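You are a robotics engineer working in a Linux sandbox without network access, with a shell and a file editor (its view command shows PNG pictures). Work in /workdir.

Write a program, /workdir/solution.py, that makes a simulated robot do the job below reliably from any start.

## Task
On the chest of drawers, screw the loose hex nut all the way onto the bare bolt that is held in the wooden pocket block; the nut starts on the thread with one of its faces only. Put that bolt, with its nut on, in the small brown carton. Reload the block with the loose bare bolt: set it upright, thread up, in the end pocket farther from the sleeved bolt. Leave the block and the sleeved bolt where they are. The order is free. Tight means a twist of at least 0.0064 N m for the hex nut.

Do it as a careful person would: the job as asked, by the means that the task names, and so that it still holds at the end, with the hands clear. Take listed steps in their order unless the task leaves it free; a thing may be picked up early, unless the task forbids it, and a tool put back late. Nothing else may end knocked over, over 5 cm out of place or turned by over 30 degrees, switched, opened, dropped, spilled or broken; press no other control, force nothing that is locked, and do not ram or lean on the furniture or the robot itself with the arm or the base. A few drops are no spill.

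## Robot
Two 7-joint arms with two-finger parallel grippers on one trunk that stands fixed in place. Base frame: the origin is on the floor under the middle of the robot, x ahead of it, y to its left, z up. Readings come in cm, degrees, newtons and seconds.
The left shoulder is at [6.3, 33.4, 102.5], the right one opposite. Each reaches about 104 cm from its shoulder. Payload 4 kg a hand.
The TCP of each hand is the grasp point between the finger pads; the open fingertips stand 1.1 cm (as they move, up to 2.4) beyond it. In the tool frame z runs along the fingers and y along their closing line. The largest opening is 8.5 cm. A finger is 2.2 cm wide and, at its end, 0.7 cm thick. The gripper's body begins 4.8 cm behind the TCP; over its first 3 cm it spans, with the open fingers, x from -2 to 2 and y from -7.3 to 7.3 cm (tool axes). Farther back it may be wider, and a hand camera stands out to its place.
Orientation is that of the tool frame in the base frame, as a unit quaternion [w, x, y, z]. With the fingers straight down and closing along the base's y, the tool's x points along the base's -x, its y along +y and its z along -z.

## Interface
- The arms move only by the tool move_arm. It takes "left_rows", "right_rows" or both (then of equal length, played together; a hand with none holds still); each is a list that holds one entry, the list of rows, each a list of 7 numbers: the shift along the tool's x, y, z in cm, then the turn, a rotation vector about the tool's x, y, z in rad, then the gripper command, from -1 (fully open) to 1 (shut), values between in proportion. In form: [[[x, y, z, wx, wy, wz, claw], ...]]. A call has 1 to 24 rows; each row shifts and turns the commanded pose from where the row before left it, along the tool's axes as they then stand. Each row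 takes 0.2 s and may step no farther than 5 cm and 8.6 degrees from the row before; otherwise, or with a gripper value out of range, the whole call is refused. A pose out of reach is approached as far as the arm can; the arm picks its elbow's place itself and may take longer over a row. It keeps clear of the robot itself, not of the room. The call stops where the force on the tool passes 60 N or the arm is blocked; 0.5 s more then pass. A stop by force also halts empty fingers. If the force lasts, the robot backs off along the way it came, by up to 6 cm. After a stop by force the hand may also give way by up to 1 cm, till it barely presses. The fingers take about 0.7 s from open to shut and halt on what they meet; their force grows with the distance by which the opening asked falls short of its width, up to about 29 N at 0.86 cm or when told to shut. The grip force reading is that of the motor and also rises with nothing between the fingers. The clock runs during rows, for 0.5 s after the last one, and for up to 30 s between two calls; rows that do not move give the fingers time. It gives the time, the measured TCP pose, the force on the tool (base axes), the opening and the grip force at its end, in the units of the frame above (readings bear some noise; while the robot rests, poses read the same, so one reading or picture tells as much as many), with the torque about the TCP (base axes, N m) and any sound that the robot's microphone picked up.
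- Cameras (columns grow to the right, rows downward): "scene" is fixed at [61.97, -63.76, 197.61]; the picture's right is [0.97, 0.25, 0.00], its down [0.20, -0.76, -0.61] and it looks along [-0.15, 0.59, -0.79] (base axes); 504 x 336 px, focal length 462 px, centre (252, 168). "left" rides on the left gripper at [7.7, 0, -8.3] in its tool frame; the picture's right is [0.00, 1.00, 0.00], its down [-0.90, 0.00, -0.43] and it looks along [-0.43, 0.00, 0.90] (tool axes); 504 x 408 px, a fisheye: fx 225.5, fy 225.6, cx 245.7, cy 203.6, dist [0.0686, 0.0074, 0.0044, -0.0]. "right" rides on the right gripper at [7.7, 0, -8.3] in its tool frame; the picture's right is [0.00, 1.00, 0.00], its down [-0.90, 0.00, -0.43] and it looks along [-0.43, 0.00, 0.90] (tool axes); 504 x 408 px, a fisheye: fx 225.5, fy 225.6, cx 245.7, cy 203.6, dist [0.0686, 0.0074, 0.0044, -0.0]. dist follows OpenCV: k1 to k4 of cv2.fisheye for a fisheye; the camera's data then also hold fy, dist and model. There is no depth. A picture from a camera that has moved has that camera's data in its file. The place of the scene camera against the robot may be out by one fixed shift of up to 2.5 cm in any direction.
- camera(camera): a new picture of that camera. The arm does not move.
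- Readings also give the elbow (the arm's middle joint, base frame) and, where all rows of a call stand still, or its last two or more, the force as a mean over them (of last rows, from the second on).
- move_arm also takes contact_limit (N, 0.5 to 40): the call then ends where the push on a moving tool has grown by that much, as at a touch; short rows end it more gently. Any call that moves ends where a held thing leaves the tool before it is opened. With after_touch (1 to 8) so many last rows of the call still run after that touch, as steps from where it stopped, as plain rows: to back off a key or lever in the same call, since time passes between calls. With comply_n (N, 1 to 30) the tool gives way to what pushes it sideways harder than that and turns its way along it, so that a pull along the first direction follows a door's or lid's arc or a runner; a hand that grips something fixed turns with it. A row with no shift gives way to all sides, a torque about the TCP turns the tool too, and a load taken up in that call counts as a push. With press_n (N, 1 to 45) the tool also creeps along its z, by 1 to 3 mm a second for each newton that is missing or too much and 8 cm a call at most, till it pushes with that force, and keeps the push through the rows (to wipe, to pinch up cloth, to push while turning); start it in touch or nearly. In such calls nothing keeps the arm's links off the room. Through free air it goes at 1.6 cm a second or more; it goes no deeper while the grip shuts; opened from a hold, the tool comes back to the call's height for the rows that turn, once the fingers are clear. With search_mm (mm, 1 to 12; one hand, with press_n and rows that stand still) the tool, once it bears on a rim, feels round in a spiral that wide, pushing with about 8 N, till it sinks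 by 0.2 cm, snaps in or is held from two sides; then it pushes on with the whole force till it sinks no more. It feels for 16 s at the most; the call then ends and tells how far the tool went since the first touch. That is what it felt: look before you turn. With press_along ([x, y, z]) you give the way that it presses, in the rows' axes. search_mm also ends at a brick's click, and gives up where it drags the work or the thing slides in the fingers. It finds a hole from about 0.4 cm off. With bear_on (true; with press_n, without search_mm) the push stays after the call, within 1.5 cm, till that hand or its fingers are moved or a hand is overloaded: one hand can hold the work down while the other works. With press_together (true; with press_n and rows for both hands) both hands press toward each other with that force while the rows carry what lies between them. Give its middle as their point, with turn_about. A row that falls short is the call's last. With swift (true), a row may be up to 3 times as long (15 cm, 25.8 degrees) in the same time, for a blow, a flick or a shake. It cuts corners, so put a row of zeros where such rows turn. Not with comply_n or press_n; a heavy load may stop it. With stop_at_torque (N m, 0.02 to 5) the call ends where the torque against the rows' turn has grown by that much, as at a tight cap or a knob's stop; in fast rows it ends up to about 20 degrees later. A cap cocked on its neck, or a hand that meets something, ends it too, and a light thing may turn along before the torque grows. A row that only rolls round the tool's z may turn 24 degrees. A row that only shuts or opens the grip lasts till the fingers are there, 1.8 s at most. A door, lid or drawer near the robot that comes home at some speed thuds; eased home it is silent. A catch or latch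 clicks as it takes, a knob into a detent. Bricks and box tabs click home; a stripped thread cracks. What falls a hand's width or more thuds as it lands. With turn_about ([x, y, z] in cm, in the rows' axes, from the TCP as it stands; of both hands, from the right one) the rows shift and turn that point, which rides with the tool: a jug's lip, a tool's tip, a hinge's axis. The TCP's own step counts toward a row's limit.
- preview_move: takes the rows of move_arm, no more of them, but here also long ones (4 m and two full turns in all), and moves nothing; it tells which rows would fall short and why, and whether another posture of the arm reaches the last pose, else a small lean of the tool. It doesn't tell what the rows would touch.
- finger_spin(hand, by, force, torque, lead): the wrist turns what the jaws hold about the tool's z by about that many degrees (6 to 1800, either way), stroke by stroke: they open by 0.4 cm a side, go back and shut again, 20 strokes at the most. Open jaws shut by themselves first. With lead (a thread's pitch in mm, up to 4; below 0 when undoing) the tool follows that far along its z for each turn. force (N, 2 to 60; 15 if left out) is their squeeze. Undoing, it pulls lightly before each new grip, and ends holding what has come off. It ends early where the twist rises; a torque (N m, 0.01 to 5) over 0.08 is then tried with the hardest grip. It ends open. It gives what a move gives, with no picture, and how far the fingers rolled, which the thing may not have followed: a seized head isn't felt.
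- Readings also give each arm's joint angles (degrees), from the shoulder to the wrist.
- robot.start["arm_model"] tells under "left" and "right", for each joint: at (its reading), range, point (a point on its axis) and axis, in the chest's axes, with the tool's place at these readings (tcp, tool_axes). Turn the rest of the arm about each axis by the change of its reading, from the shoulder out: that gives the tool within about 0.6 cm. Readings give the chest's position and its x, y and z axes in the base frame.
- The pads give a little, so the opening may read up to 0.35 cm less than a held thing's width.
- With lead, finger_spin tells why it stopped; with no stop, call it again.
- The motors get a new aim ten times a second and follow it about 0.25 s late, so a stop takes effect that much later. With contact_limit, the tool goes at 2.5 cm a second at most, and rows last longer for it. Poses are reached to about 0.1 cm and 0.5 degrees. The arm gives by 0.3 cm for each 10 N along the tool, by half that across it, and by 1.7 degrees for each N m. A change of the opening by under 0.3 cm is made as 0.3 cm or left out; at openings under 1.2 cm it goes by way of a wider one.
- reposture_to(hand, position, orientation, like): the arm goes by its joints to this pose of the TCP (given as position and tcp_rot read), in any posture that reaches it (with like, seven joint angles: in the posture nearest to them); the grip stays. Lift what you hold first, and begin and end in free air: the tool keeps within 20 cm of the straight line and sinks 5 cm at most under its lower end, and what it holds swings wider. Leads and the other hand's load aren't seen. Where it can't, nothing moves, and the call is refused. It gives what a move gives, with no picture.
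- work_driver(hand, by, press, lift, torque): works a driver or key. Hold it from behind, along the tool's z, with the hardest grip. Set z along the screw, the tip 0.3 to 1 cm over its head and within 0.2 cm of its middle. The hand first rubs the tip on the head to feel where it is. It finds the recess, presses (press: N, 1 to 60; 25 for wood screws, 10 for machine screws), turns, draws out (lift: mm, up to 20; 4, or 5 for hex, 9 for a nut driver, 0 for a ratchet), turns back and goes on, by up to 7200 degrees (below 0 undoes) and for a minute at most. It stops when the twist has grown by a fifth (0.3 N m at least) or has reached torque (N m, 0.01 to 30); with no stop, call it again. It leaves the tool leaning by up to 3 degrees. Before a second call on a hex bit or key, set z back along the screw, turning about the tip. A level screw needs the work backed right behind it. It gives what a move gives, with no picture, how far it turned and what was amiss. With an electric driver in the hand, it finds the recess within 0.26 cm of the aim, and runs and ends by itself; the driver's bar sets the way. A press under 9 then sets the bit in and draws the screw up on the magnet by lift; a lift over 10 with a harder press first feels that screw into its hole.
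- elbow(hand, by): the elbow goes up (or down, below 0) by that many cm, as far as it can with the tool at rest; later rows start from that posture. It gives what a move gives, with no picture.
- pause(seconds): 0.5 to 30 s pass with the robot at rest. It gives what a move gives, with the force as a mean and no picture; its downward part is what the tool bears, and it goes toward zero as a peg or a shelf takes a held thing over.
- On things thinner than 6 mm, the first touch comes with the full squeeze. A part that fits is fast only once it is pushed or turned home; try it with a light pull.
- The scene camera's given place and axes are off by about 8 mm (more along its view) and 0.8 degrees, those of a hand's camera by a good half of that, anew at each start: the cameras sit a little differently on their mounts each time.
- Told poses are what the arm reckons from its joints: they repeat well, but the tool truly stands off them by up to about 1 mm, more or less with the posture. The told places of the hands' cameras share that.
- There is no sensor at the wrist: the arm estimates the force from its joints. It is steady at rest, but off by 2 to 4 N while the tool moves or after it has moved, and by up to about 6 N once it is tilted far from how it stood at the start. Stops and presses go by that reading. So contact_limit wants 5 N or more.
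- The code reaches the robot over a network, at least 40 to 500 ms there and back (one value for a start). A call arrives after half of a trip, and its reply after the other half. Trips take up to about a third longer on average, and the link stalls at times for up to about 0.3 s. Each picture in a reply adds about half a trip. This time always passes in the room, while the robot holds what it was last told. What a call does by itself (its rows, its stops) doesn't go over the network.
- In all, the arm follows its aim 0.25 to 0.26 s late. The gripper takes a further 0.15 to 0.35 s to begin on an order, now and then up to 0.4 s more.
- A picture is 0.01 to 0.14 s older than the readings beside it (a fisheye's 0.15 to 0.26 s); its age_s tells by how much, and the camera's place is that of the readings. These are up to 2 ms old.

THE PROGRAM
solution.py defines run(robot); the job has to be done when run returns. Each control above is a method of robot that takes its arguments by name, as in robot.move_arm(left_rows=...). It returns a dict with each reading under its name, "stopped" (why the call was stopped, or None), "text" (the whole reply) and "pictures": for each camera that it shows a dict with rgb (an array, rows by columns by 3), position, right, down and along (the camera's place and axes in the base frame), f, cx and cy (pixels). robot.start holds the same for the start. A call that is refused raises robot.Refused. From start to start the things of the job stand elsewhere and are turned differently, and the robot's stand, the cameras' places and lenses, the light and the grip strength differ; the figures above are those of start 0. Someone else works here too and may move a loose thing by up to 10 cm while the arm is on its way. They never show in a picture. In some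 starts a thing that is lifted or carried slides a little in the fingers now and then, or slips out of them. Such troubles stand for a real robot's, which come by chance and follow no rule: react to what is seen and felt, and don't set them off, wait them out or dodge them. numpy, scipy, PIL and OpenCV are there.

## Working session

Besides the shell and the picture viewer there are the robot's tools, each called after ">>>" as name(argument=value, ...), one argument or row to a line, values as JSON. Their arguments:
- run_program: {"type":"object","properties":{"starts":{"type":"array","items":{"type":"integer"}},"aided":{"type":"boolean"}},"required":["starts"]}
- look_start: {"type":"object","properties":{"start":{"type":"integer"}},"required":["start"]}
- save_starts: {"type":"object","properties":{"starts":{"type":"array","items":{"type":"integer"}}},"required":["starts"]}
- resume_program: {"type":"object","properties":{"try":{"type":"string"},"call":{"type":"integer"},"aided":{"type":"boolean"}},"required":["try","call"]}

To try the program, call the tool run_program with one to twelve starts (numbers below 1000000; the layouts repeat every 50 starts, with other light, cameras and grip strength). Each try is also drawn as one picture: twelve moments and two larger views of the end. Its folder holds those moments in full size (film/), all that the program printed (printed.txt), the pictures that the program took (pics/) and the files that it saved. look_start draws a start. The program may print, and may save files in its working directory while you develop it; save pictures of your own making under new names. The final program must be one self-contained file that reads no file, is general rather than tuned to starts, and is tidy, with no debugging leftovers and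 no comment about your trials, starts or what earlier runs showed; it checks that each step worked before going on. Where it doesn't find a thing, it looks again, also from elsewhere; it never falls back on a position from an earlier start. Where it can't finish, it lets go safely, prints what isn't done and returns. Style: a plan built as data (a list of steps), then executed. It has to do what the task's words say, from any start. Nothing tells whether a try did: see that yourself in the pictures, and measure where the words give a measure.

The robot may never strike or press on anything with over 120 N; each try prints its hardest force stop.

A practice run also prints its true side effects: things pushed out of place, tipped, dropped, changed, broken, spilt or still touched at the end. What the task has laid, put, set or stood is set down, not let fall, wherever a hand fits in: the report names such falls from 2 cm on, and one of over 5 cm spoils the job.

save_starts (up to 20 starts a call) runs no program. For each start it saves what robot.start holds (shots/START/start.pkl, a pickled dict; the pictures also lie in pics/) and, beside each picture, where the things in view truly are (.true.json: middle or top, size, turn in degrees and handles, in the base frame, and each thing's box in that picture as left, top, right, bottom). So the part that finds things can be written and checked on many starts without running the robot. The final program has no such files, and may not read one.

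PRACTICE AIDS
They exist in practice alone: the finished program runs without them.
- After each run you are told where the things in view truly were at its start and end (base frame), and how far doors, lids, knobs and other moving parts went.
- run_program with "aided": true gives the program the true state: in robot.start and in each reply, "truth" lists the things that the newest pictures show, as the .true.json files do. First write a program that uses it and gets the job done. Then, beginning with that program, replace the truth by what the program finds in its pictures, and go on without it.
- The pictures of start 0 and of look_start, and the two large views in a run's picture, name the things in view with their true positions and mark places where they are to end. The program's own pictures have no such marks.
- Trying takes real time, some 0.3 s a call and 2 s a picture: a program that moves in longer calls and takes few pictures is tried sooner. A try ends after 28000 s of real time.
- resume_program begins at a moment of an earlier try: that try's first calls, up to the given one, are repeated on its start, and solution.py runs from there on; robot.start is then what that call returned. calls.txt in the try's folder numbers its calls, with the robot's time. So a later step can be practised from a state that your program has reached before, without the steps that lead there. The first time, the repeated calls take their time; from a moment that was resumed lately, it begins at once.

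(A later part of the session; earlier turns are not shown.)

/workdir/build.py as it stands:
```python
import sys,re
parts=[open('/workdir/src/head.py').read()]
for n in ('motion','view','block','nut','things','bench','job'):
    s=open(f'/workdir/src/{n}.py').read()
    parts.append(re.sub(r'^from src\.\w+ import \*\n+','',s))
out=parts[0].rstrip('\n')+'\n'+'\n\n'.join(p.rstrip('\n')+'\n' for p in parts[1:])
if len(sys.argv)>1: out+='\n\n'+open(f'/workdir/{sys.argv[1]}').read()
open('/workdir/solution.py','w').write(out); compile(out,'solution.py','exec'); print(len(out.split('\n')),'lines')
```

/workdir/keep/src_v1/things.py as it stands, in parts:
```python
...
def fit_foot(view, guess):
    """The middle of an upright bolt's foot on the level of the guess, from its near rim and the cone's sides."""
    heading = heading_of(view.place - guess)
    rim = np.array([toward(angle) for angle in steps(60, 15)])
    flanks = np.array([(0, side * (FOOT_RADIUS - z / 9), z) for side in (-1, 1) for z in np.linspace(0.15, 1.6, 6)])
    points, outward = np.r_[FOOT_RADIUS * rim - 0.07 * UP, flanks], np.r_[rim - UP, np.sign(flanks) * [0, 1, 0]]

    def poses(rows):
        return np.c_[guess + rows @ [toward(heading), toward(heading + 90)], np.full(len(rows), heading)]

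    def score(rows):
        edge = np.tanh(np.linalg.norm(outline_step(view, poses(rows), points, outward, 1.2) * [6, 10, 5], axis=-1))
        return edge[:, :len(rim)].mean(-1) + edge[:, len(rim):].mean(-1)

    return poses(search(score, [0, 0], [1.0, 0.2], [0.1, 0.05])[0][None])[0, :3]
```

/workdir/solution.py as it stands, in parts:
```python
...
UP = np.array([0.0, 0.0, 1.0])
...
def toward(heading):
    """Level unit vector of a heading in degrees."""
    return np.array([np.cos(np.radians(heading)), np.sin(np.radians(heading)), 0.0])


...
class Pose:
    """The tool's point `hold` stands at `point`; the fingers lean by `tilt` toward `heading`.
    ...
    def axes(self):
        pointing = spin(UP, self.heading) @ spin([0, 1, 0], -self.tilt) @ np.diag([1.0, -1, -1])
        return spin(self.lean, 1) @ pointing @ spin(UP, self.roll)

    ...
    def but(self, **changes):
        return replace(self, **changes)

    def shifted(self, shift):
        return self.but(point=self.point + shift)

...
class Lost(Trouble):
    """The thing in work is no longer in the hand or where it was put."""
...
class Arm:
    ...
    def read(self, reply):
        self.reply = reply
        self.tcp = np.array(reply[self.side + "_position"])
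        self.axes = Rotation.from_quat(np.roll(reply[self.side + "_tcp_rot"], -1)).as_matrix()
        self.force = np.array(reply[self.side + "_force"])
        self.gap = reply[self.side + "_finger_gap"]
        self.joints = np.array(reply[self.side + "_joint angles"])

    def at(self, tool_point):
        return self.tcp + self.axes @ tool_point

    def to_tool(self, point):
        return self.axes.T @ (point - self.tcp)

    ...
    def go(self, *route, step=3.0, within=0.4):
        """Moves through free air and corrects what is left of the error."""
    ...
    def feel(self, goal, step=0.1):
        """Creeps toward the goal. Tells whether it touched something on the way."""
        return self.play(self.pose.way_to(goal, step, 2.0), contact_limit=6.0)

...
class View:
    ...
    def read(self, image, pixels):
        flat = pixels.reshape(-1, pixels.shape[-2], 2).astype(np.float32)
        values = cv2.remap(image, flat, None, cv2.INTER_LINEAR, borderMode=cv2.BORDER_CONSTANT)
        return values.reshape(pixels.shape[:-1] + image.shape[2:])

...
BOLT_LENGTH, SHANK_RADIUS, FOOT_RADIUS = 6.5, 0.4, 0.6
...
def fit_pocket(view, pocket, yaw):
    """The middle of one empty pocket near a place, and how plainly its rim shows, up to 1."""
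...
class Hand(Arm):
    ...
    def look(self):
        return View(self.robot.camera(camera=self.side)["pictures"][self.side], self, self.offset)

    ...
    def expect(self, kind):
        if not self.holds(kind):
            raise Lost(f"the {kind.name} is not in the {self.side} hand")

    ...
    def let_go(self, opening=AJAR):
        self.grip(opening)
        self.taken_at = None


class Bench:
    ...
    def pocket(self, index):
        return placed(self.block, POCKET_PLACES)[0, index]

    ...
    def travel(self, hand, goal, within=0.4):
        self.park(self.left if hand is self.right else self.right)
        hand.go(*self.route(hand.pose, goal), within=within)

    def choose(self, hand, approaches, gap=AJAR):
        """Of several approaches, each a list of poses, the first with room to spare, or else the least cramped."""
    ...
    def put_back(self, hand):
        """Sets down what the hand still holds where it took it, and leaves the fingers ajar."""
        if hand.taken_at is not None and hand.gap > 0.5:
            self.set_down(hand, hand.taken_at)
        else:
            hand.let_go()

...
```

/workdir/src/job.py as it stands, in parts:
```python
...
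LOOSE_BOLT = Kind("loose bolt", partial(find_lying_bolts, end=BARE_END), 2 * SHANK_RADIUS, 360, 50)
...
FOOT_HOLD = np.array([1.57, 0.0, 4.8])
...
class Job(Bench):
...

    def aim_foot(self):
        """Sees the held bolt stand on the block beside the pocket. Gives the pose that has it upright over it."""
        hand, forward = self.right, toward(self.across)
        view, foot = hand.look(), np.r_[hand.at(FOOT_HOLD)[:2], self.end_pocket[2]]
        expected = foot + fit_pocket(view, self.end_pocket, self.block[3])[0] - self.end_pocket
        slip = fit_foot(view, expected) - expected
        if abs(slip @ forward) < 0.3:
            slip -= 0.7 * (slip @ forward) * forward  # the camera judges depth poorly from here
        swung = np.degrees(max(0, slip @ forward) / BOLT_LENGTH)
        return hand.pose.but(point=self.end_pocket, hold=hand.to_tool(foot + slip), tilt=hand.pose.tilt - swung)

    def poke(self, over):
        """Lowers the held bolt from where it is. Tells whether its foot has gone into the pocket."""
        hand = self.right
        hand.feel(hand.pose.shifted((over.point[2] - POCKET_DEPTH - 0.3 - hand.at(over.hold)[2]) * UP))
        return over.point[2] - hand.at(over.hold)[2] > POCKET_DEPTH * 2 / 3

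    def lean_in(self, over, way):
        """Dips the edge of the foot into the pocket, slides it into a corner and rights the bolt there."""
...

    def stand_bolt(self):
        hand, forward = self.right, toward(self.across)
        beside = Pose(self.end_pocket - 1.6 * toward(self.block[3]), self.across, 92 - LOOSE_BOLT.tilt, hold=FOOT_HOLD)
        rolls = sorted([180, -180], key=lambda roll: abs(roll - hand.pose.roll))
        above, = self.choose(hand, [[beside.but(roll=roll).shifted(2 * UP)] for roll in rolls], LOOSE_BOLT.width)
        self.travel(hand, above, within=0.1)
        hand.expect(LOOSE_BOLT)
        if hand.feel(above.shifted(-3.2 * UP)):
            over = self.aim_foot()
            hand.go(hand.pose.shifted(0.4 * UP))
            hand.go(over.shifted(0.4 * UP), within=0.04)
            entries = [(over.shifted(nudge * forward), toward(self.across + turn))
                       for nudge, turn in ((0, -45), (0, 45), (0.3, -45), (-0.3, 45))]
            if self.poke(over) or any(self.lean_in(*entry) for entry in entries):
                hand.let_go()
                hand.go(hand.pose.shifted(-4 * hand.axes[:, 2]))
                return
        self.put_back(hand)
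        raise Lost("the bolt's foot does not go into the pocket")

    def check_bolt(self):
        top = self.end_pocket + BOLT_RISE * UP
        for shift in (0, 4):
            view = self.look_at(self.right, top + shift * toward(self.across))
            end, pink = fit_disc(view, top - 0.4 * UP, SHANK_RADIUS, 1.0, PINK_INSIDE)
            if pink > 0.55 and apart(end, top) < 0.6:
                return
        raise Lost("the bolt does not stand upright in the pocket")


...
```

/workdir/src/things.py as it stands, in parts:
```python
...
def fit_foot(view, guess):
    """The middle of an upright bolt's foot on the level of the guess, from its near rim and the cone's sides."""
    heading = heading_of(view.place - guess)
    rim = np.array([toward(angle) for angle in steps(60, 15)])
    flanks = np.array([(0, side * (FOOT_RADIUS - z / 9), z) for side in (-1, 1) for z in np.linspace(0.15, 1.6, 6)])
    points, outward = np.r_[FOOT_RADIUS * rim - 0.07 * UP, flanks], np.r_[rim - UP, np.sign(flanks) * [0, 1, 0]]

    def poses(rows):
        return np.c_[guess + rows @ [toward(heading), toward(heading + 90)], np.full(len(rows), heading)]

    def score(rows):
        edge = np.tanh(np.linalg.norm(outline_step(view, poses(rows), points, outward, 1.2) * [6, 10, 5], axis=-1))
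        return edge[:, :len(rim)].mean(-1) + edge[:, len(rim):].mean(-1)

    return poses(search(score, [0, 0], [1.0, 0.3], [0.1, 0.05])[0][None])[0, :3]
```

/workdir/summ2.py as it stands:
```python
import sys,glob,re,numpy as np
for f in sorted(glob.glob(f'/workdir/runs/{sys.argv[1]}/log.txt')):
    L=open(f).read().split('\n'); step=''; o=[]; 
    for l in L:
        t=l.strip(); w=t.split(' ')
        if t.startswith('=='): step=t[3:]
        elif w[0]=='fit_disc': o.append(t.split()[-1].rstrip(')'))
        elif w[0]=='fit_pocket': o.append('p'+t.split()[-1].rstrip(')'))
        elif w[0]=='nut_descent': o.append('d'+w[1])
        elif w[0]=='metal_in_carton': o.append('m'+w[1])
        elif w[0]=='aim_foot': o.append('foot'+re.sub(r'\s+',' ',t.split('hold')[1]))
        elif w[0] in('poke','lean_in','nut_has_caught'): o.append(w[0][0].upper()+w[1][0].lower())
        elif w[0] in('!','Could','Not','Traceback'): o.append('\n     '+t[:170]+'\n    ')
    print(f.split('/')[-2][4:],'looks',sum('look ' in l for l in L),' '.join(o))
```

```bash
cd /workdir && python - <<'E'
s=open('src/things.py').read()
open('src/things.py','w').write(s.replace('[0, 0], [1.0, 0.3], [0.1, 0.05]','[0, 0], [1.0, 0.2], [0.1, 0.05]'))
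s=open('src/job.py').read()
a=s.index('    def aim_foot(self):'); b=s.index('    def poke(self, over):')
s=s[:a]+'''    def aim_foot(self):
        """Sees the held bolt stand beside the pocket. Gives poses that have it upright over it, the likeliest first."""
        hand, forward = self.right, toward(self.across)
        view, foot = hand.look(), np.r_[hand.at(FOOT_HOLD)[:2], self.end_pocket[2]]
        expected = foot + fit_pocket(view, self.end_pocket, self.block[3])[0] - self.end_pocket
        slip = fit_foot(view, expected) - expected
        if abs(slip @ forward) < 0.3:
            slips = [slip - 0.7 * (slip @ forward) * forward]  # the camera judges depth poorly from here
        else:
            slips = [slip, 0 * slip]
        return [hand.pose.but(point=self.end_pocket, hold=hand.to_tool(foot + slip),
                              tilt=hand.pose.tilt - np.degrees(max(0, slip @ forward) / BOLT_LENGTH)) for slip in slips]

'''+s[b:]
a=s.index('    def stand_bolt(self):'); b=s.index('    def check_bolt(self):')
s=s[:a]+'''    def enter_pocket(self, over):
        """Tries straight down, then leaning in from several sides. Tells whether the foot has gone in."""
        hand, forward = self.right, toward(self.across)
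        hand.go(hand.pose.shifted(0.4 * UP))
        hand.go(over.shifted(0.4 * UP), within=0.04)
        return self.poke(over) or any(self.lean_in(over.shifted(nudge * forward), toward(self.across + turn))
                                      for nudge, turn in ((0, -45), (0, 45), (0.3, -45), (-0.3, 45)))

    def stand_bolt(self):
        hand = self.right
        beside = Pose(self.end_pocket - 1.6 * toward(self.block[3]), self.across, 92 - LOOSE_BOLT.tilt, hold=FOOT_HOLD)
        rolls = sorted([180, -180], key=lambda roll: abs(roll - hand.pose.roll))
        above, = self.choose(hand, [[beside.but(roll=roll).shifted(2 * UP)] for roll in rolls], LOOSE_BOLT.width)
        self.travel(hand, above, within=0.1)
        hand.expect(LOOSE_BOLT)
        if not (hand.feel(above.shifted(-3.2 * UP)) and any(map(self.enter_pocket, self.aim_foot()))):
            self.put_back(hand)
            raise Lost("the bolt's foot does not go into the pocket")
        hand.let_go()
        hand.go(hand.pose.shifted(-4 * hand.axes[:, 2]))

'''+s[b:]
open('src/job.py','w').write(s)
E
python build.py tail.py; awk 'length>120' solution.py | head -20
```

```text
1368 lines
        return np.stack([self.lens["cx"] + self.lens["f"] * x * scale, self.lens["cy"] + self.lens["fy"] * y * scale], -1)
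        return behind.but(point=self.thread_top + NUT_HEIGHT / 2 * UP, hold=hand.to_tool(nut) if hole > 0.6 else NUT_HOLD)
        if f.f_code.co_qualname.startswith(('Job.','Bench.')) and '<' not in f.f_code.co_qualname: out.append(f.f_code.co_name)
        if o and np.linalg.norm(np.array(o['centre'])-t['centre'])>0.25: print('   *',n,'->',t['centre'],t.get('yaw'),t.get('tilt'))
    r=self.robot.camera(camera=self.side); v=View(r['pictures'][self.side],self,self.offset); _note(r); c=_caller(); tag=c[-1]+('-'+c[-2] if len(c)>1 else '')
    _pickle.dump(dict(pic=r['pictures'][self.side],truth=r.get('truth'),known=dict(_S['T']),tcp=self.tcp,axes=self.axes,gap=self.gap,side=self.side,tag=tag,offset=self.offset,block=_S['job'].block,carton=_S['job'].carton),open(f"rec_{_S['n']:03d}_{tag}.pkl",'wb'))
        if always or _sys._getframe(1).f_code.co_qualname.startswith(('Job.','Bench.')): print('   ',name,_fmt(r[-1:] if name=='choose' else r))
for _n in 'read_block find_block camera_offset fit_disc find_cartons metal_in_carton standing_bolts fit_foot fit_pocket'.split(): _spy(globals(),_n)
    r=_feel(self,goal,*a,**k); print(f"    feel {r} at={self.at(goal.hold)} goal={goal.point} F={self.force} gap={self.gap}"); return r
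    odd=[l[:200] for l in r['text'].split('\n') if l and not l.startswith(('left_','right_','chest','clock','right joints','left joints')) and 'changed by as much' not in l]
    if g is not None and self.opening==0 and g<1.7 and abs(g-self.gap)>.1: print('    ! gap',g,'->',self.gap,_caller()[:1])
        _S['job']=job; print(f"== {step.goal} t={_S['clock']} real={_time.time()-_S['t0']:.0f} calls={_S['calls']}"); step.action(job)
```

>>> run_program(
  starts=[436,439,440,441,443,444,446,447,448,482,464,467],
)

```text
start 436: the program ran to its end; ended at 536 s after 216 calls; force stops 0; side effects: none; picture: runs/027_start436/film.png
truly, at the start (base frame, cm): cone bolt middle [68.2, -14.5, 99.4], turned 135.0 degrees; small carton middle [55.9, 16.1, 97.5], turned -113.0 degrees; cone bolt middle [62.5, -23.6, 95.5], turned -45.0 degrees; first pocket of the block top [68.2, -14.5, 96.2], turned 135.0 degrees; flat washer middle [57.6, -3.9, 102.1], turned -165.0 degrees; expansion sleeve middle [57.6, -3.9, 99.5], turned -165.0 degrees; pocket block middle [59.4, -5.6, 96.2], turned 135.0 degrees
truly, at the end (base frame, cm): cone bolt middle [56.3, 16.3, 96.0], turned -116.0 degrees; small carton middle [55.9, 16.1, 97.5], turned -113.0 degrees; cone bolt middle [68.0, -14.0, 99.4], turned 91.0 degrees; first pocket of the block top [68.0, -14.0, 96.2], turned 135.0 degrees; hex nut middle [53.5, 17.4, 96.1], turned -111.0 degrees; flat washer middle [57.3, -3.5, 102.0], turned -165.0 degrees; expansion sleeve middle [57.3, -3.5, 99.5], turned -165.0 degrees; sleeved and washered bolt middle [57.3, -3.5, 99.4], turned -165.0 degrees; pocket block middle [59.1, -5.2, 96.2], turned 135.0 degrees
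truly, parts that move: top chest drawer slides from 0 (shut) to 343 (open) mm: 0 at the start, 0 to 0 on the way, 0 at the end; desk fan speed dial turns from 0 (shut) to 120 (open) degrees: 0 at the start, 0 to 0 on the way, 0 at the end; desk fan vanes turns from 0 (shut) to 180 (open) degrees: 0 at the start, 0 to 0 on the way, 0 at the end; second chest drawer slides from 0 (shut) to 343 (open) mm: 0 at the start, 0 to 0 on the way, 0 at the end
The job is done.

start 439: the program ran to its end; ended at 496 s after 191 calls; force stops 0; side effects: none; picture: runs/027_start439/film.png
truly, at the start (base frame, cm): cone bolt middle [64.7, -10.9, 99.4], turned 135.0 degrees; small carton middle [55.8, 18.2, 97.5], turned 123.0 degrees; cone bolt middle [59.0, -20.1, 95.5], turned -45.0 degrees; first pocket of the block top [64.7, -10.9, 96.2], turned 135.0 degrees; flat washer middle [54.1, -0.3, 102.1], turned -165.0 degrees; expansion sleeve middle [54.1, -0.3, 99.5], turned -165.0 degrees; pocket block middle [55.9, -2.1, 96.2], turned 135.0 degrees; hex nut middle [66.5, 1.4, 95.3], turned 45.0 degrees
truly, at the end (base frame, cm): cone bolt middle [55.9, 18.3, 96.1], turned -61.0 degrees; small carton middle [55.8, 18.2, 97.5], turned 123.0 degrees; cone bolt middle [64.7, -11.0, 99.4], turned 90.0 degrees; first pocket of the block top [64.7, -10.9, 96.2], turned 135.0 degrees; hex nut middle [53.3, 16.8, 96.2], turned -58.0 degrees; flat washer middle [54.1, -0.3, 102.0], turned -165.0 degrees; expansion sleeve middle [54.1, -0.3, 99.5], turned -165.0 degrees; sleeved and washered bolt middle [54.1, -0.3, 99.4], turned -165.0 degrees; pocket block middle [55.9, -2.1, 96.2], turned 135.0 degrees
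truly, parts that move: top chest drawer slides from 0 (shut) to 343 (open) mm: 0 at the start, 0 to 0 on the way, 0 at the end; desk fan speed dial turns from 0 (shut) to 120 (open) degrees: 0 at the start, 0 to 0 on the way, 0 at the end; desk fan vanes turns from 0 (shut) to 180 (open) degrees: 0 at the start, 0 to 0 on the way, 0 at the end; second chest drawer slides from 0 (shut) to 343 (open) mm: 0 at the start, 0 to 0 on the way, 0 at the end
The job is done.

start 440: the program ran to its end; ended at 430 s after 191 calls; force stops 0; side effects: none; picture: runs/027_start440/film.png
truly, at the start (base frame, cm): cone bolt middle [64.7, -10.9, 99.4], turned 135.0 degrees; small carton middle [68.4, 19.0, 97.5], turned -149.0 degrees; cone bolt middle [59.0, -20.1, 95.5], turned -45.0 degrees; first pocket of the block top [64.7, -10.9, 96.2], turned 135.0 degrees; expansion sleeve middle [54.1, -0.3, 99.5], turned -165.0 degrees; pocket block middle [55.9, -2.1, 96.2], turned 135.0 degrees; hex nut middle [66.5, 1.4, 95.3], turned 45.0 degrees
truly, at the end (base frame, cm): cone bolt middle [68.5, 18.9, 96.0], turned -66.0 degrees; small carton middle [68.4, 19.0, 97.5], turned -149.0 degrees; cone bolt middle [64.6, -11.1, 99.4], turned 91.0 degrees; first pocket of the block top [64.6, -11.0, 96.2], turned 135.0 degrees; flat washer middle [54.1, -0.4, 102.0], turned -165.0 degrees; expansion sleeve middle [54.1, -0.4, 99.5], turned -165.0 degrees; sleeved and washered bolt middle [54.1, -0.4, 99.4], turned -165.0 degrees; hex nut middle [65.9, 17.3, 96.1], turned -58.0 degrees; pocket block middle [55.8, -2.2, 96.2], turned 135.0 degrees
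truly, parts that move: top chest drawer slides from 0 (shut) to 343 (open) mm: 0 at the start, 0 to 0 on the way, 0 at the end; desk fan speed dial turns from 0 (shut) to 120 (open) degrees: 0 at the start, 0 to 0 on the way, 0 at the end; desk fan vanes turns from 0 (shut) to 180 (open) degrees: 0 at the start, 0 to 0 on the way, 0 at the end; second chest drawer slides from 0 (shut) to 343 (open) mm: 0 at the start, 0 to 0 on the way, 0 at the end
The job is done.

start 441: the program ran to its end; ended at 464 s after 210 calls; force stops 0; side effects: none; picture: runs/027_start441/film.png
truly, at the start (base frame, cm): cone bolt middle [64.7, -3.9, 99.4], turned 135.0 degrees; small carton middle [70.0, 23.6, 97.5], turned -113.0 degrees; cone bolt middle [59.0, -13.0, 95.5], turned -45.0 degrees; first pocket of the block top [64.7, -3.9, 96.2], turned 135.0 degrees; flat washer middle [54.1, 6.7, 102.1], turned -165.0 degrees; expansion sleeve middle [54.1, 6.7, 99.5], turned -165.0 degrees; pocket block middle [55.9, 5.0, 96.2], turned 135.0 degrees; hex nut middle [66.5, 8.5, 95.3], turned 45.0 degrees
truly, at the end (base frame, cm): cone bolt middle [70.2, 23.3, 96.0], turned -126.0 degrees; small carton middle [70.0, 23.6, 97.5], turned -113.0 degrees; cone bolt middle [64.6, -3.4, 99.4], turned 89.0 degrees; first pocket of the block top [64.6, -3.5, 96.2], turned 135.0 degrees; flat washer middle [53.9, 7.1, 102.0], turned -165.0 degrees; expansion sleeve middle [53.9, 7.1, 99.5], turned -165.0 degrees; sleeved and washered bolt middle [53.9, 7.1, 99.4], turned -165.0 degrees; pocket block middle [55.7, 5.3, 96.2], turned 135.0 degrees; hex nut middle [67.4, 24.5, 96.1], turned -112.0 degrees
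truly, parts that move: top chest drawer slides from 0 (shut) to 343 (open) mm: 0 at the start, 0 to 0 on the way, 0 at the end; desk fan speed dial turns from 0 (shut) to 120 (open) degrees: 0 at the start, 0 to 0 on the way, 0 at the end; desk fan vanes turns from 0 (shut) to 180 (open) degrees: 0 at the start, 0 to 0 on the way, 0 at the end; second chest drawer slides from 0 (shut) to 343 (open) mm: 0 at the start, 0 to 0 on the way, 0 at the end
The job is done.

start 443: the program ran to its end; ended at 550 s after 249 calls; force stops 0; side effects: none; picture: runs/027_start443/film.png
truly, at the start (base frame, cm): cone bolt middle [64.7, -10.9, 99.4], turned 135.0 degrees; small carton middle [52.4, 22.8, 97.5], turned 124.0 degrees; cone bolt middle [59.0, -20.1, 95.5], turned -45.0 degrees; first pocket of the block top [64.7, -10.9, 96.2], turned 135.0 degrees; expansion sleeve middle [54.1, -0.3, 99.5], turned -165.0 degrees; pocket block middle [55.9, -2.1, 96.2], turned 135.0 degrees; hex nut middle [66.5, 1.4, 95.3], turned 45.0 degrees
truly, at the end (base frame, cm): cone bolt middle [53.0, 22.7, 96.0], turned 128.0 degrees; small carton middle [52.4, 22.9, 97.5], turned 124.0 degrees; cone bolt middle [65.0, -11.0, 99.4], turned 91.0 degrees; first pocket of the block top [64.9, -11.0, 96.2], turned 135.0 degrees; hex nut middle [50.5, 20.9, 96.1], turned -55.0 degrees; flat washer middle [54.3, -0.4, 102.0], turned -165.0 degrees; expansion sleeve middle [54.3, -0.4, 99.5], turned -165.0 degrees; sleeved and washered bolt middle [54.3, -0.4, 99.4], turned -165.0 degrees; pocket block middle [56.1, -2.2, 96.2], turned 135.0 degrees
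truly, parts that move: top chest drawer slides from 0 (shut) to 343 (open) mm: 0 at the start, 0 to 0 on the way, 0 at the end; desk fan speed dial turns from 0 (shut) to 120 (open) degrees: 0 at the start, 0 to 0 on the way, 0 at the end; desk fan vanes turns from 0 (shut) to 180 (open) degrees: 0 at the start, 0 to 0 on the way, 0 at the end; second chest drawer slides from 0 (shut) to 343 (open) mm: 0 at the start, 0 to 0 on the way, 0 at the end
The job is done.

start 444: the program ran to its end; ended at 463 s after 195 calls; force stops 0; side effects: none; picture: runs/027_start444/film.png
truly, at the start (base frame, cm): cone bolt middle [64.7, -11.0, 99.4], turned 135.0 degrees; small carton middle [56.6, 18.7, 97.5], turned 157.0 degrees; cone bolt middle [59.0, -20.1, 95.5], turned -45.0 degrees; first pocket of the block top [64.7, -11.0, 96.2], turned 135.0 degrees; flat washer middle [54.1, -0.4, 102.1], turned -165.0 degrees; expansion sleeve middle [54.1, -0.4, 99.5], turned -165.0 degrees; pocket block middle [55.9, -2.1, 96.2], turned 135.0 degrees; hex nut middle [66.5, 1.4, 95.3], turned 45.0 degrees
truly, at the end (base frame, cm): cone bolt middle [56.5, 18.6, 96.0], turned -120.0 degrees; small carton middle [56.6, 18.7, 97.5], turned 157.0 degrees; cone bolt middle [64.6, -11.0, 99.4], turned 90.0 degrees; first pocket of the block top [64.7, -11.0, 96.2], turned 135.0 degrees; hex nut middle [53.6, 19.5, 96.1], turned -108.0 degrees; flat washer middle [54.1, -0.3, 102.0], turned -165.0 degrees; expansion sleeve middle [54.1, -0.3, 99.5], turned -165.0 degrees; sleeved and washered bolt middle [54.1, -0.4, 99.4], turned -165.0 degrees; pocket block middle [55.9, -2.1, 96.2], turned 135.0 degrees
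truly, parts that move: top chest drawer slides from 0 (shut) to 343 (open) mm: 0 at the start, 0 to 0 on the way, 0 at the end; desk fan speed dial turns from 0 (shut) to 120 (open) degrees: 0 at the start, 0 to 0 on the way, 0 at the end; desk fan vanes turns from 0 (shut) to 180 (open) degrees: 0 at the start, 0 to 0 on the way, 0 at the end; second chest drawer slides from 0 (shut) to 343 (open) mm: 0 at the start, 0 to 0 on the way, 0 at the end
The job is done.

start 446: the program ran to its end; ended at 457 s after 192 calls; force stops 0; side effects: none; picture: runs/027_start446/film.png
truly, at the start (base frame, cm): cone bolt middle [64.7, -10.9, 99.4], turned 135.0 degrees; small carton middle [62.5, 20.4, 97.5], turned 18.0 degrees; cone bolt middle [59.0, -20.1, 95.5], turned -45.0 degrees; first pocket of the block top [64.7, -10.9, 96.2], turned 135.0 degrees; flat washer middle [54.1, -0.3, 102.1], turned -165.0 degrees; expansion sleeve middle [54.1, -0.3, 99.5], turned -165.0 degrees; pocket block middle [55.9, -2.1, 96.2], turned 135.0 degrees; hex nut middle [66.5, 1.4, 95.3], turned 45.0 degrees
truly, at the end (base frame, cm): cone bolt middle [63.0, 19.7, 96.0], turned 111.0 degrees; small carton middle [62.5, 20.4, 97.5], turned 18.0 degrees; cone bolt middle [64.5, -11.1, 99.4], turned 90.0 degrees; first pocket of the block top [64.6, -11.0, 96.2], turned 135.0 degrees; hex nut middle [60.2, 18.6, 96.1], turned -71.0 degrees; flat washer middle [54.0, -0.4, 102.0], turned -165.0 degrees; expansion sleeve middle [54.0, -0.4, 99.5], turned -165.0 degrees; sleeved and washered bolt middle [54.0, -0.4, 99.4], turned -165.0 degrees; pocket block middle [55.8, -2.1, 96.2], turned 135.0 degrees
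truly, parts that move: top chest drawer slides from 0 (shut) to 343 (open) mm: 0 at the start, 0 to 0 on the way, 0 at the end; desk fan speed dial turns from 0 (shut) to 120 (open) degrees: 0 at the start, 0 to 0 on the way, 0 at the end; desk fan vanes turns from 0 (shut) to 180 (open) degrees: 0 at the start, 0 to 0 on the way, 0 at the end; second chest drawer slides from 0 (shut) to 343 (open) mm: 0 at the start, 0 to 0 on the way, 0 at the end
The job is done.

start 447: the program ran to its end; ended at 434 s after 196 calls; force stops 0; side effects: none; picture: runs/027_start447/film.png
truly, at the start (base frame, cm): cone bolt middle [61.2, -7.4, 99.4], turned 135.0 degrees; small carton middle [64.3, 21.6, 97.5], turned -93.0 degrees; cone bolt middle [55.4, -16.5, 95.5], turned -45.0 degrees; first pocket of the block top [61.2, -7.4, 96.2], turned 135.0 degrees; flat washer middle [50.6, 3.2, 102.1], turned -165.0 degrees; expansion sleeve middle [50.6, 3.2, 99.5], turned -165.0 degrees; pocket block middle [52.3, 1.4, 96.2], turned 135.0 degrees; hex nut middle [62.9, 5.0, 95.3], turned 45.0 degrees
truly, at the end (base frame, cm): cone bolt middle [64.6, 21.4, 96.0], turned -118.0 degrees; small carton middle [64.3, 21.6, 97.5], turned -93.0 degrees; cone bolt middle [61.2, -7.3, 99.4], turned 92.0 degrees; first pocket of the block top [61.2, -7.4, 96.2], turned 135.0 degrees; flat washer middle [50.6, 3.2, 102.0], turned -165.0 degrees; expansion sleeve middle [50.6, 3.2, 99.5], turned -165.0 degrees; hex nut middle [61.6, 21.5, 96.1], turned -92.0 degrees; sleeved and washered bolt middle [50.6, 3.2, 99.4], turned -165.0 degrees; pocket block middle [52.4, 1.4, 96.2], turned 135.0 degrees
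truly, parts that move: desk fan vanes turns from 0 (shut) to 180 (open) degrees: 0 at the start, 0 to 0 on the way, 0 at the end; desk fan speed dial turns from 0 (shut) to 120 (open) degrees: 0 at the start, 0 to 0 on the way, 0 at the end; top chest drawer slides from 0 (shut) to 343 (open) mm: 0 at the start, 0 to 0 on the way, 0 at the end; second chest drawer slides from 0 (shut) to 343 (open) mm: 0 at the start, 0 to 0 on the way, 0 at the end
The job is done.

start 448: the program ran to its end; ended at 481 s after 222 calls; force stops 0; side effects: none; picture: runs/027_start448/film.png
truly, at the start (base frame, cm): cone bolt middle [71.8, -10.9, 99.4], turned 135.0 degrees; small carton middle [62.9, 20.0, 97.5], turned -86.0 degrees; cone bolt middle [66.0, -20.1, 95.5], turned -45.0 degrees; first pocket of the block top [71.8, -10.9, 96.2], turned 135.0 degrees; flat washer middle [61.2, -0.3, 102.1], turned -165.0 degrees; expansion sleeve middle [61.2, -0.3, 99.5], turned -165.0 degrees; pocket block middle [62.9, -2.1, 96.2], turned 135.0 degrees; hex nut middle [73.5, 1.4, 95.3], turned 45.0 degrees
truly, at the end (base frame, cm): cone bolt middle [63.2, 20.0, 96.0], turned -91.0 degrees; small carton middle [62.9, 20.0, 97.5], turned -86.0 degrees; cone bolt middle [72.0, -11.2, 99.4], turned 90.0 degrees; first pocket of the block top [72.0, -11.1, 96.2], turned 135.0 degrees; hex nut middle [60.2, 19.7, 96.1], turned -85.0 degrees; flat washer middle [61.4, -0.5, 102.0], turned -165.0 degrees; expansion sleeve middle [61.4, -0.5, 99.5], turned -165.0 degrees; sleeved and washered bolt middle [61.4, -0.5, 99.4], turned -165.0 degrees
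truly, parts that move: top chest drawer slides from 0 (shut) to 343 (open) mm: 0 at the start, 0 to 0 on the way, 0 at the end; desk fan speed dial turns from 0 (shut) to 120 (open) degrees: 0 at the start, 0 to 0 on the way, 0 at the end; desk fan vanes turns from 0 (shut) to 180 (open) degrees: 0 at the start, 0 to 0 on the way, 0 at the end; second chest drawer slides from 0 (shut) to 343 (open) mm: 0 at the start, 0 to 0 on the way, 0 at the end
The job is done.

start 482: the program ran to its end; ended at 451 s after 198 calls; force stops 0; side effects: none; picture: runs/027_start482/film.png
truly, at the start (base frame, cm): cone bolt middle [68.2, -14.5, 99.4], turned 135.0 degrees; small carton middle [66.2, 18.1, 97.5], turned -151.0 degrees; cone bolt middle [62.5, -23.6, 95.5], turned -45.0 degrees; first pocket of the block top [68.2, -14.5, 96.2], turned 135.0 degrees; flat washer middle [57.6, -3.9, 102.1], turned -165.0 degrees; expansion sleeve middle [57.6, -3.9, 99.5], turned -165.0 degrees; pocket block middle [59.4, -5.6, 96.2], turned 135.0 degrees; hex nut middle [70.0, -2.1, 95.3], turned 45.0 degrees
truly, at the end (base frame, cm): cone bolt middle [66.6, 17.7, 96.0], turned -62.0 degrees; small carton middle [66.2, 18.1, 97.5], turned -151.0 degrees; cone bolt middle [68.2, -14.5, 99.4], turned 90.0 degrees; first pocket of the block top [68.3, -14.5, 96.2], turned 135.0 degrees; hex nut middle [64.1, 16.0, 96.1], turned -57.0 degrees; flat washer middle [57.7, -3.9, 102.0], turned -165.0 degrees; expansion sleeve middle [57.7, -3.9, 99.5], turned -165.0 degrees; sleeved and washered bolt middle [57.7, -3.9, 99.4], turned -165.0 degrees; pocket block middle [59.4, -5.7, 96.2], turned 135.0 degrees
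truly, parts that move: top chest drawer slides from 0 (shut) to 343 (open) mm: 0 at the start, 0 to 0 on the way, 0 at the end; desk fan speed dial turns from 0 (shut) to 120 (open) degrees: 0 at the start, 0 to 0 on the way, 0 at the end; desk fan vanes turns from 0 (shut) to 180 (open) degrees: 0 at the start, 0 to 0 on the way, 0 at the end; second chest drawer slides from 0 (shut) to 343 (open) mm: 0 at the start, 0 to 0 on the way, 0 at the end
The job is done.

start 464: the program ran to its end; ended at 169 s after 85 calls; force stops 0; side effects: none; picture: runs/027_start464/film.png
truly, at the start (base frame, cm): cone bolt middle [68.2, -7.4, 99.4], turned 135.0 degrees; small carton middle [68.1, 20.2, 97.5], turned -8.0 degrees; cone bolt middle [62.5, -16.5, 95.5], turned -45.0 degrees; first pocket of the block top [68.2, -7.4, 96.2], turned 135.0 degrees; flat washer middle [57.6, 3.2, 102.1], turned -165.0 degrees; expansion sleeve middle [57.6, 3.2, 99.5], turned -165.0 degrees; pocket block middle [59.4, 1.4, 96.2], turned 135.0 degrees; hex nut middle [70.0, 5.0, 95.3], turned 45.0 degrees
truly, at the end (base frame, cm): cone bolt middle [70.0, 5.0, 98.2], turned -129.0 degrees; small carton middle [68.1, 20.2, 97.5], turned -8.0 degrees; cone bolt middle [62.5, -16.5, 95.5], turned -45.0 degrees; first pocket of the block top [68.2, -7.4, 96.2], turned 135.0 degrees; flat washer middle [57.6, 3.2, 102.0], turned -165.0 degrees; expansion sleeve middle [57.6, 3.2, 99.5], turned -165.0 degrees; pocket block middle [59.4, 1.4, 96.2], turned 135.0 degrees; hex nut middle [70.0, 5.0, 101.7], turned 47.0 degrees
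truly, parts that move: top chest drawer slides from 0 (shut) to 343 (open) mm: 0 at the start, 0 to 0 on the way, 0 at the end; desk fan speed dial turns from 0 (shut) to 120 (open) degrees: 0 at the start, 0 to 0 on the way, 0 at the end; desk fan vanes turns from 0 (shut) to 180 (open) degrees: 0 at the start, 0 to 0 on the way, 0 at the end; second chest drawer slides from 0 (shut) to 343 (open) mm: 0 at the start, 0 to 0 on the way, 0 at the end
Could not start the nut on the bare bolt: the bolt's thread does not show.
Could not start the nut on the bare bolt: the bolt's thread does not show.
Could not start the nut on the bare bolt: the bolt's thread does not show.
Could not start the nut on the bare bolt: the bolt's thread does not show.
Could not start the nut on the bare bolt: the bolt's thread does not show.
Not done: start the nut on the bare bolt; screw the nut home; find the carton; take the bolt with its nut; lay the bolt in the carton; measure the empty end poc

start 467: the program ran to its end; ended at 447 s after 206 calls; force stops 0; side effects: none; picture: runs/027_start467/film.png
truly, at the start (base frame, cm): cone bolt middle [57.6, -10.9, 99.4], turned 135.0 degrees; small carton middle [55.6, 18.1, 97.5], turned -56.0 degrees; cone bolt middle [51.9, -20.1, 95.5], turned -45.0 degrees; first pocket of the block top [57.6, -10.9, 96.2], turned 135.0 degrees; flat washer middle [47.0, -0.3, 102.1], turned -165.0 degrees; expansion sleeve middle [47.0, -0.3, 99.5], turned -165.0 degrees; pocket block middle [48.8, -2.1, 96.2], turned 135.0 degrees; hex nut middle [59.4, 1.4, 95.3], turned 45.0 degrees; desk fan plug middle [76.9, 13.3, 109.0], turned -45.0 degrees
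truly, at the end (base frame, cm): cone bolt middle [55.9, 18.2, 96.0], turned -63.0 degrees; small carton middle [55.6, 18.1, 97.5], turned -56.0 degrees; cone bolt middle [58.0, -10.7, 99.4], turned 91.0 degrees; first pocket of the block top [58.1, -10.7, 96.2], turned 136.0 degrees; hex nut middle [53.4, 16.4, 96.1], turned -54.0 degrees; flat washer middle [47.3, -0.2, 102.0], turned -164.0 degrees; expansion sleeve middle [47.3, -0.3, 99.5], turned -164.0 degrees; sleeved and washered bolt middle [47.3, -0.3, 99.4], turned -164.0 degrees; pocket block middle [49.1, -2.0, 96.2], turned 136.0 degrees; desk fan plug middle [76.9, 13.3, 109.0], turned -45.0 degrees
truly, parts that move: desk fan vanes turns from 0 (shut) to 180 (open) degrees: 0 at the start, 0 to 0 on the way, 0 at the end; desk fan speed dial turns from 0 (shut) to 120 (open) degrees: 0 at the start, 0 to 0 on the way, 0 at the end; top chest drawer slides from 0 (shut) to 343 (open) mm: 0 at the start, 0 to 0 on the way, 0 at the end; second chest drawer slides from 0 (shut) to 343 (open) mm: 0 at the start, 0 to 0 on the way, 0 at the end
The job is done.
```

```bash
cd /workdir; cut -c1-220 runs/027_start464/log.txt | head -70; python summ2.py '027*'; cat sh.py
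```

```text
== find the block and its bolts t=0.0 real=0 calls=2
  look 0 survey tcp=[ 39.97 -20.01 118.04] gap=8.51
    read_block ([ 59.57   1.79  97.08 134.66] 0 3)
== measure the block from above t=14.3 real=13 calls=4
  look 1 measure_block-calibrate tcp=[ 55.69   0.15 108.63] gap=8.51
  look 2 measure_block-calibrate tcp=[ 55.69   0.15 108.63] gap=2.64
    camera_offset [-0.14  0.13 -0.45]
  look 3 measure_block-look_at tcp=[ 55.76   0.17 108.73] gap=2.64
    find_block [ 59.2    1.51  97.5  134.74]
    find_cartons ([ 68.15  20.19 100.1   -8.  ])
== pick up the nut t=22.5 real=23 calls=8
  look 4 pick_nut-pick tcp=[ 55.76   0.17 108.74] gap=2.64
    lying ([69.69  4.96 95.75 17.3 ])
  look 5 pick_nut-pick tcp=[ 62.89   0.73 109.04] gap=2.64
    lying ([ 69.74   5.04  95.75 -13.34])
    choose (P[69.53  4.82 95.1 ] h47 t30 r0 hold[-1.1   0.    2.38])
  look 6 pick_nut-pick tcp=[ 68.1    3.22 100.93] gap=2.64
    lying ([ 69.88   5.06  95.75 -13.79])
    feel True at=[69.61  4.8  95.02] goal=[69.67  4.84 94.2 ] F=[0.2 0.5 0.9] gap=2.64
== start the nut on the bare bolt t=45.2 real=47 calls=18
  look 7 start_nut-aim_nut tcp=[ 67.18 -10.25 105.93] gap=1.37
    fit_disc ([ 67.34  -9.63 103.58] 0.95)
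    fit_disc ([ 68.2   -7.35 102.32] 0.84)
    feel True at=[ 68.22  -7.32 102.95] goal=[ 68.2   -7.35 102.44] F=[0.8 0.9 0.3] gap=1.37
  look 8 start_nut-nut_has_caught tcp=[ 66.78  -5.88 105.62] gap=1.41
    fit_disc ([ 69.06  -6.53 102.6 ] 0.33)
    nut_has_caught False
  look 9 start_nut-aim_nut tcp=[ 67.17 -10.27 105.77] gap=1.37
    fit_disc ([ 66.67 -10.55 103.42] 0.59)
    fit_disc ([ 67.94  -7.49 102.32] 0.13)
Could not start the nut on the bare bolt: the bolt's thread does not show.
== start the nut on the bare bolt t=91.1 real=119 calls=39
  look 10 start_nut-aim_nut tcp=[ 67.13 -10.25 105.84] gap=1.37
    fit_disc ([ 66.65 -10.53 103.49] 0.58)
    fit_disc ([ 68.04  -7.45 102.32] 0.11)
Could not start the nut on the bare bolt: the bolt's thread does not show.
== start the nut on the bare bolt t=103.6 real=138 calls=44
  look 11 start_nut-aim_nut tcp=[ 67.15 -10.28 105.85] gap=1.37
    fit_disc ([ 66.66 -10.51 103.5 ] 0.58)
    fit_disc ([ 68.05  -7.43 102.32] 0.13)
Could not start the nut on the bare bolt: the bolt's thread does not show.
== start the nut on the bare bolt t=116.2 real=158 calls=49
  look 12 start_nut-aim_nut tcp=[ 67.15 -10.23 105.86] gap=1.37
    fit_disc ([ 66.68 -10.48 103.51] 0.59)
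    fit_disc ([ 68.04  -7.47 102.32] 0.14)
Could not start the nut on the bare bolt: the bolt's thread does not show.
== start the nut on the bare bolt t=130.2 real=181 calls=55
  look 13 start_nut-aim_nut tcp=[ 67.06 -10.31 105.85] gap=1.37
    fit_disc ([ 66.58 -10.55 103.5 ] 0.58)
    fit_disc ([ 68.05  -7.42 102.32] 0.15)
Could not start the nut on the bare bolt: the bolt's thread does not show.
    ! gap 1.37 -> 0.76 ['travel']
    feel True at=[69.69  4.83 96.7 ] goal=[69.67  4.84 94.78] F=[0.3 1.  1.5] gap=0.76
Not done: start the nut on the bare bolt; screw the nut home; find the carton; take the bolt with its nut; lay the bolt in the carton; measure the empty end pocket; pick up the loose bolt; stand the loose bolt in the end
end t= 169.1
start436 looks 22 0.96 0.82 0.33 Nt d0.43 d0.43 m2.29 p0.79 p0.57 foot[ 1.42 -0.08 4.62]) Pf Pf Lf Pt Lt 0.92
start439 looks 21 0.82 0.80 0.41 Nt d0.50 d0.48 m2.26 p0.75 p0.58 foot[1.67 0.03 4.85]) Pt 0.94
start440 looks 21 0.97 0.85 0.34 Nt d0.47 d0.46 m2.31 p0.74 p0.56 foot[1.67 0.17 4.88]) Pt 0.95
start441 looks 22 0.91 0.83 0.27 Nt d0.53 d0.52 m2.88 p0.67 p0.47 foot[ 1.55 -0.22 4.78]) Pf Pf Lf Pt Lt 0.92
start443 looks 21 0.93 0.80 0.36 Nt d0.41 d0.42 m2.04 p0.71 p0.47 foot[1. 0.11 5.21] P[ 64.63 -10.94 97.43] h45 t42 r-180  Pf Pf Lf Pf Lf Pf Lf Pf Lf Pf Pt Lt 0.94
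start444 looks 21 0.93 0.84 0.41 Nt d0.48 d0.48 m2.43 p0.80 p0.59 foot[ 1.62 -0.11 4.81]) Pt 0.90
start446 looks 22 0.87 0.81 0.23 Nt d0.52 d0.51 m2.60 p0.73 p0.55 foot[1.56 0.05 4.8 ]) Pt 0.91
start447 looks 21 0.96 0.83 0.31 Nt d0.39 d0.38 m2.58 p0.76 p0.57 foot[ 1.55 -0. 4.79]) Pt 0.92
start448 looks 21 0.97 0.82 0.38 Nt d0.40 d0.38 m2.20 p0.75 p0.47 foot[1.11 0.02 5.11] P[ 71.83 -10.94 97.41] h45 t42 r180  Pf Pf Lf Pf Lf Pt Lt 0.93
start464 looks 14 0.95 0.84 0.33 Nf 0.59 0.13 
     Could not start the nut on the bare bolt: the bolt's thread does not show.
     0.58 0.11 
     Could not start the nut on the bare bolt: the bolt's thread does not show.
     0.58 0.13 
     Could not start the nut on the bare bolt: the bolt's thread does not show.
     0.59 0.14 
     Could not start the nut on the bare bolt: the bolt's thread does not show.
     0.58 0.15 
     Could not start the nut on the bare bolt: the bolt's thread does not show.
     
     ! gap 1.37 -> 0.76 ['travel']
     
     Not done: start the nut on the bare bolt; screw the nut home; find the carton; take the bolt with its nut; lay the bolt in the carton; measure the empty end pocket; pick 
    
start467 looks 21 0.98 0.81 0.32 Nt d0.47 d0.48 m2.64 p0.77 p0.61 foot[1.62 0.14 4.84]) Pf Pt Lt 0.91
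start482 looks 22 0.96 0.79 0.36 Nt d0.49 d0.50 m1.64 p0.78 p0.55 foot[1.57 0.1 4.73]) Pt 0.90
import sys
from dev import *
ims=[]
for a in sys.argv[1:]:
    run,ns=a.split(':')
    for n in ns.split(','):
        f=glob.glob(f'/workdir/runs/{run}/rec_{int(n):03d}_*.pkl')[0]; r=pickle.load(open(f,'rb')); ims.append(lab(bgr(r),f"{run} {n} {r['tag']}"))
cv2.imwrite('v/a.png',tile(ims,min(3,len(ims))))
```

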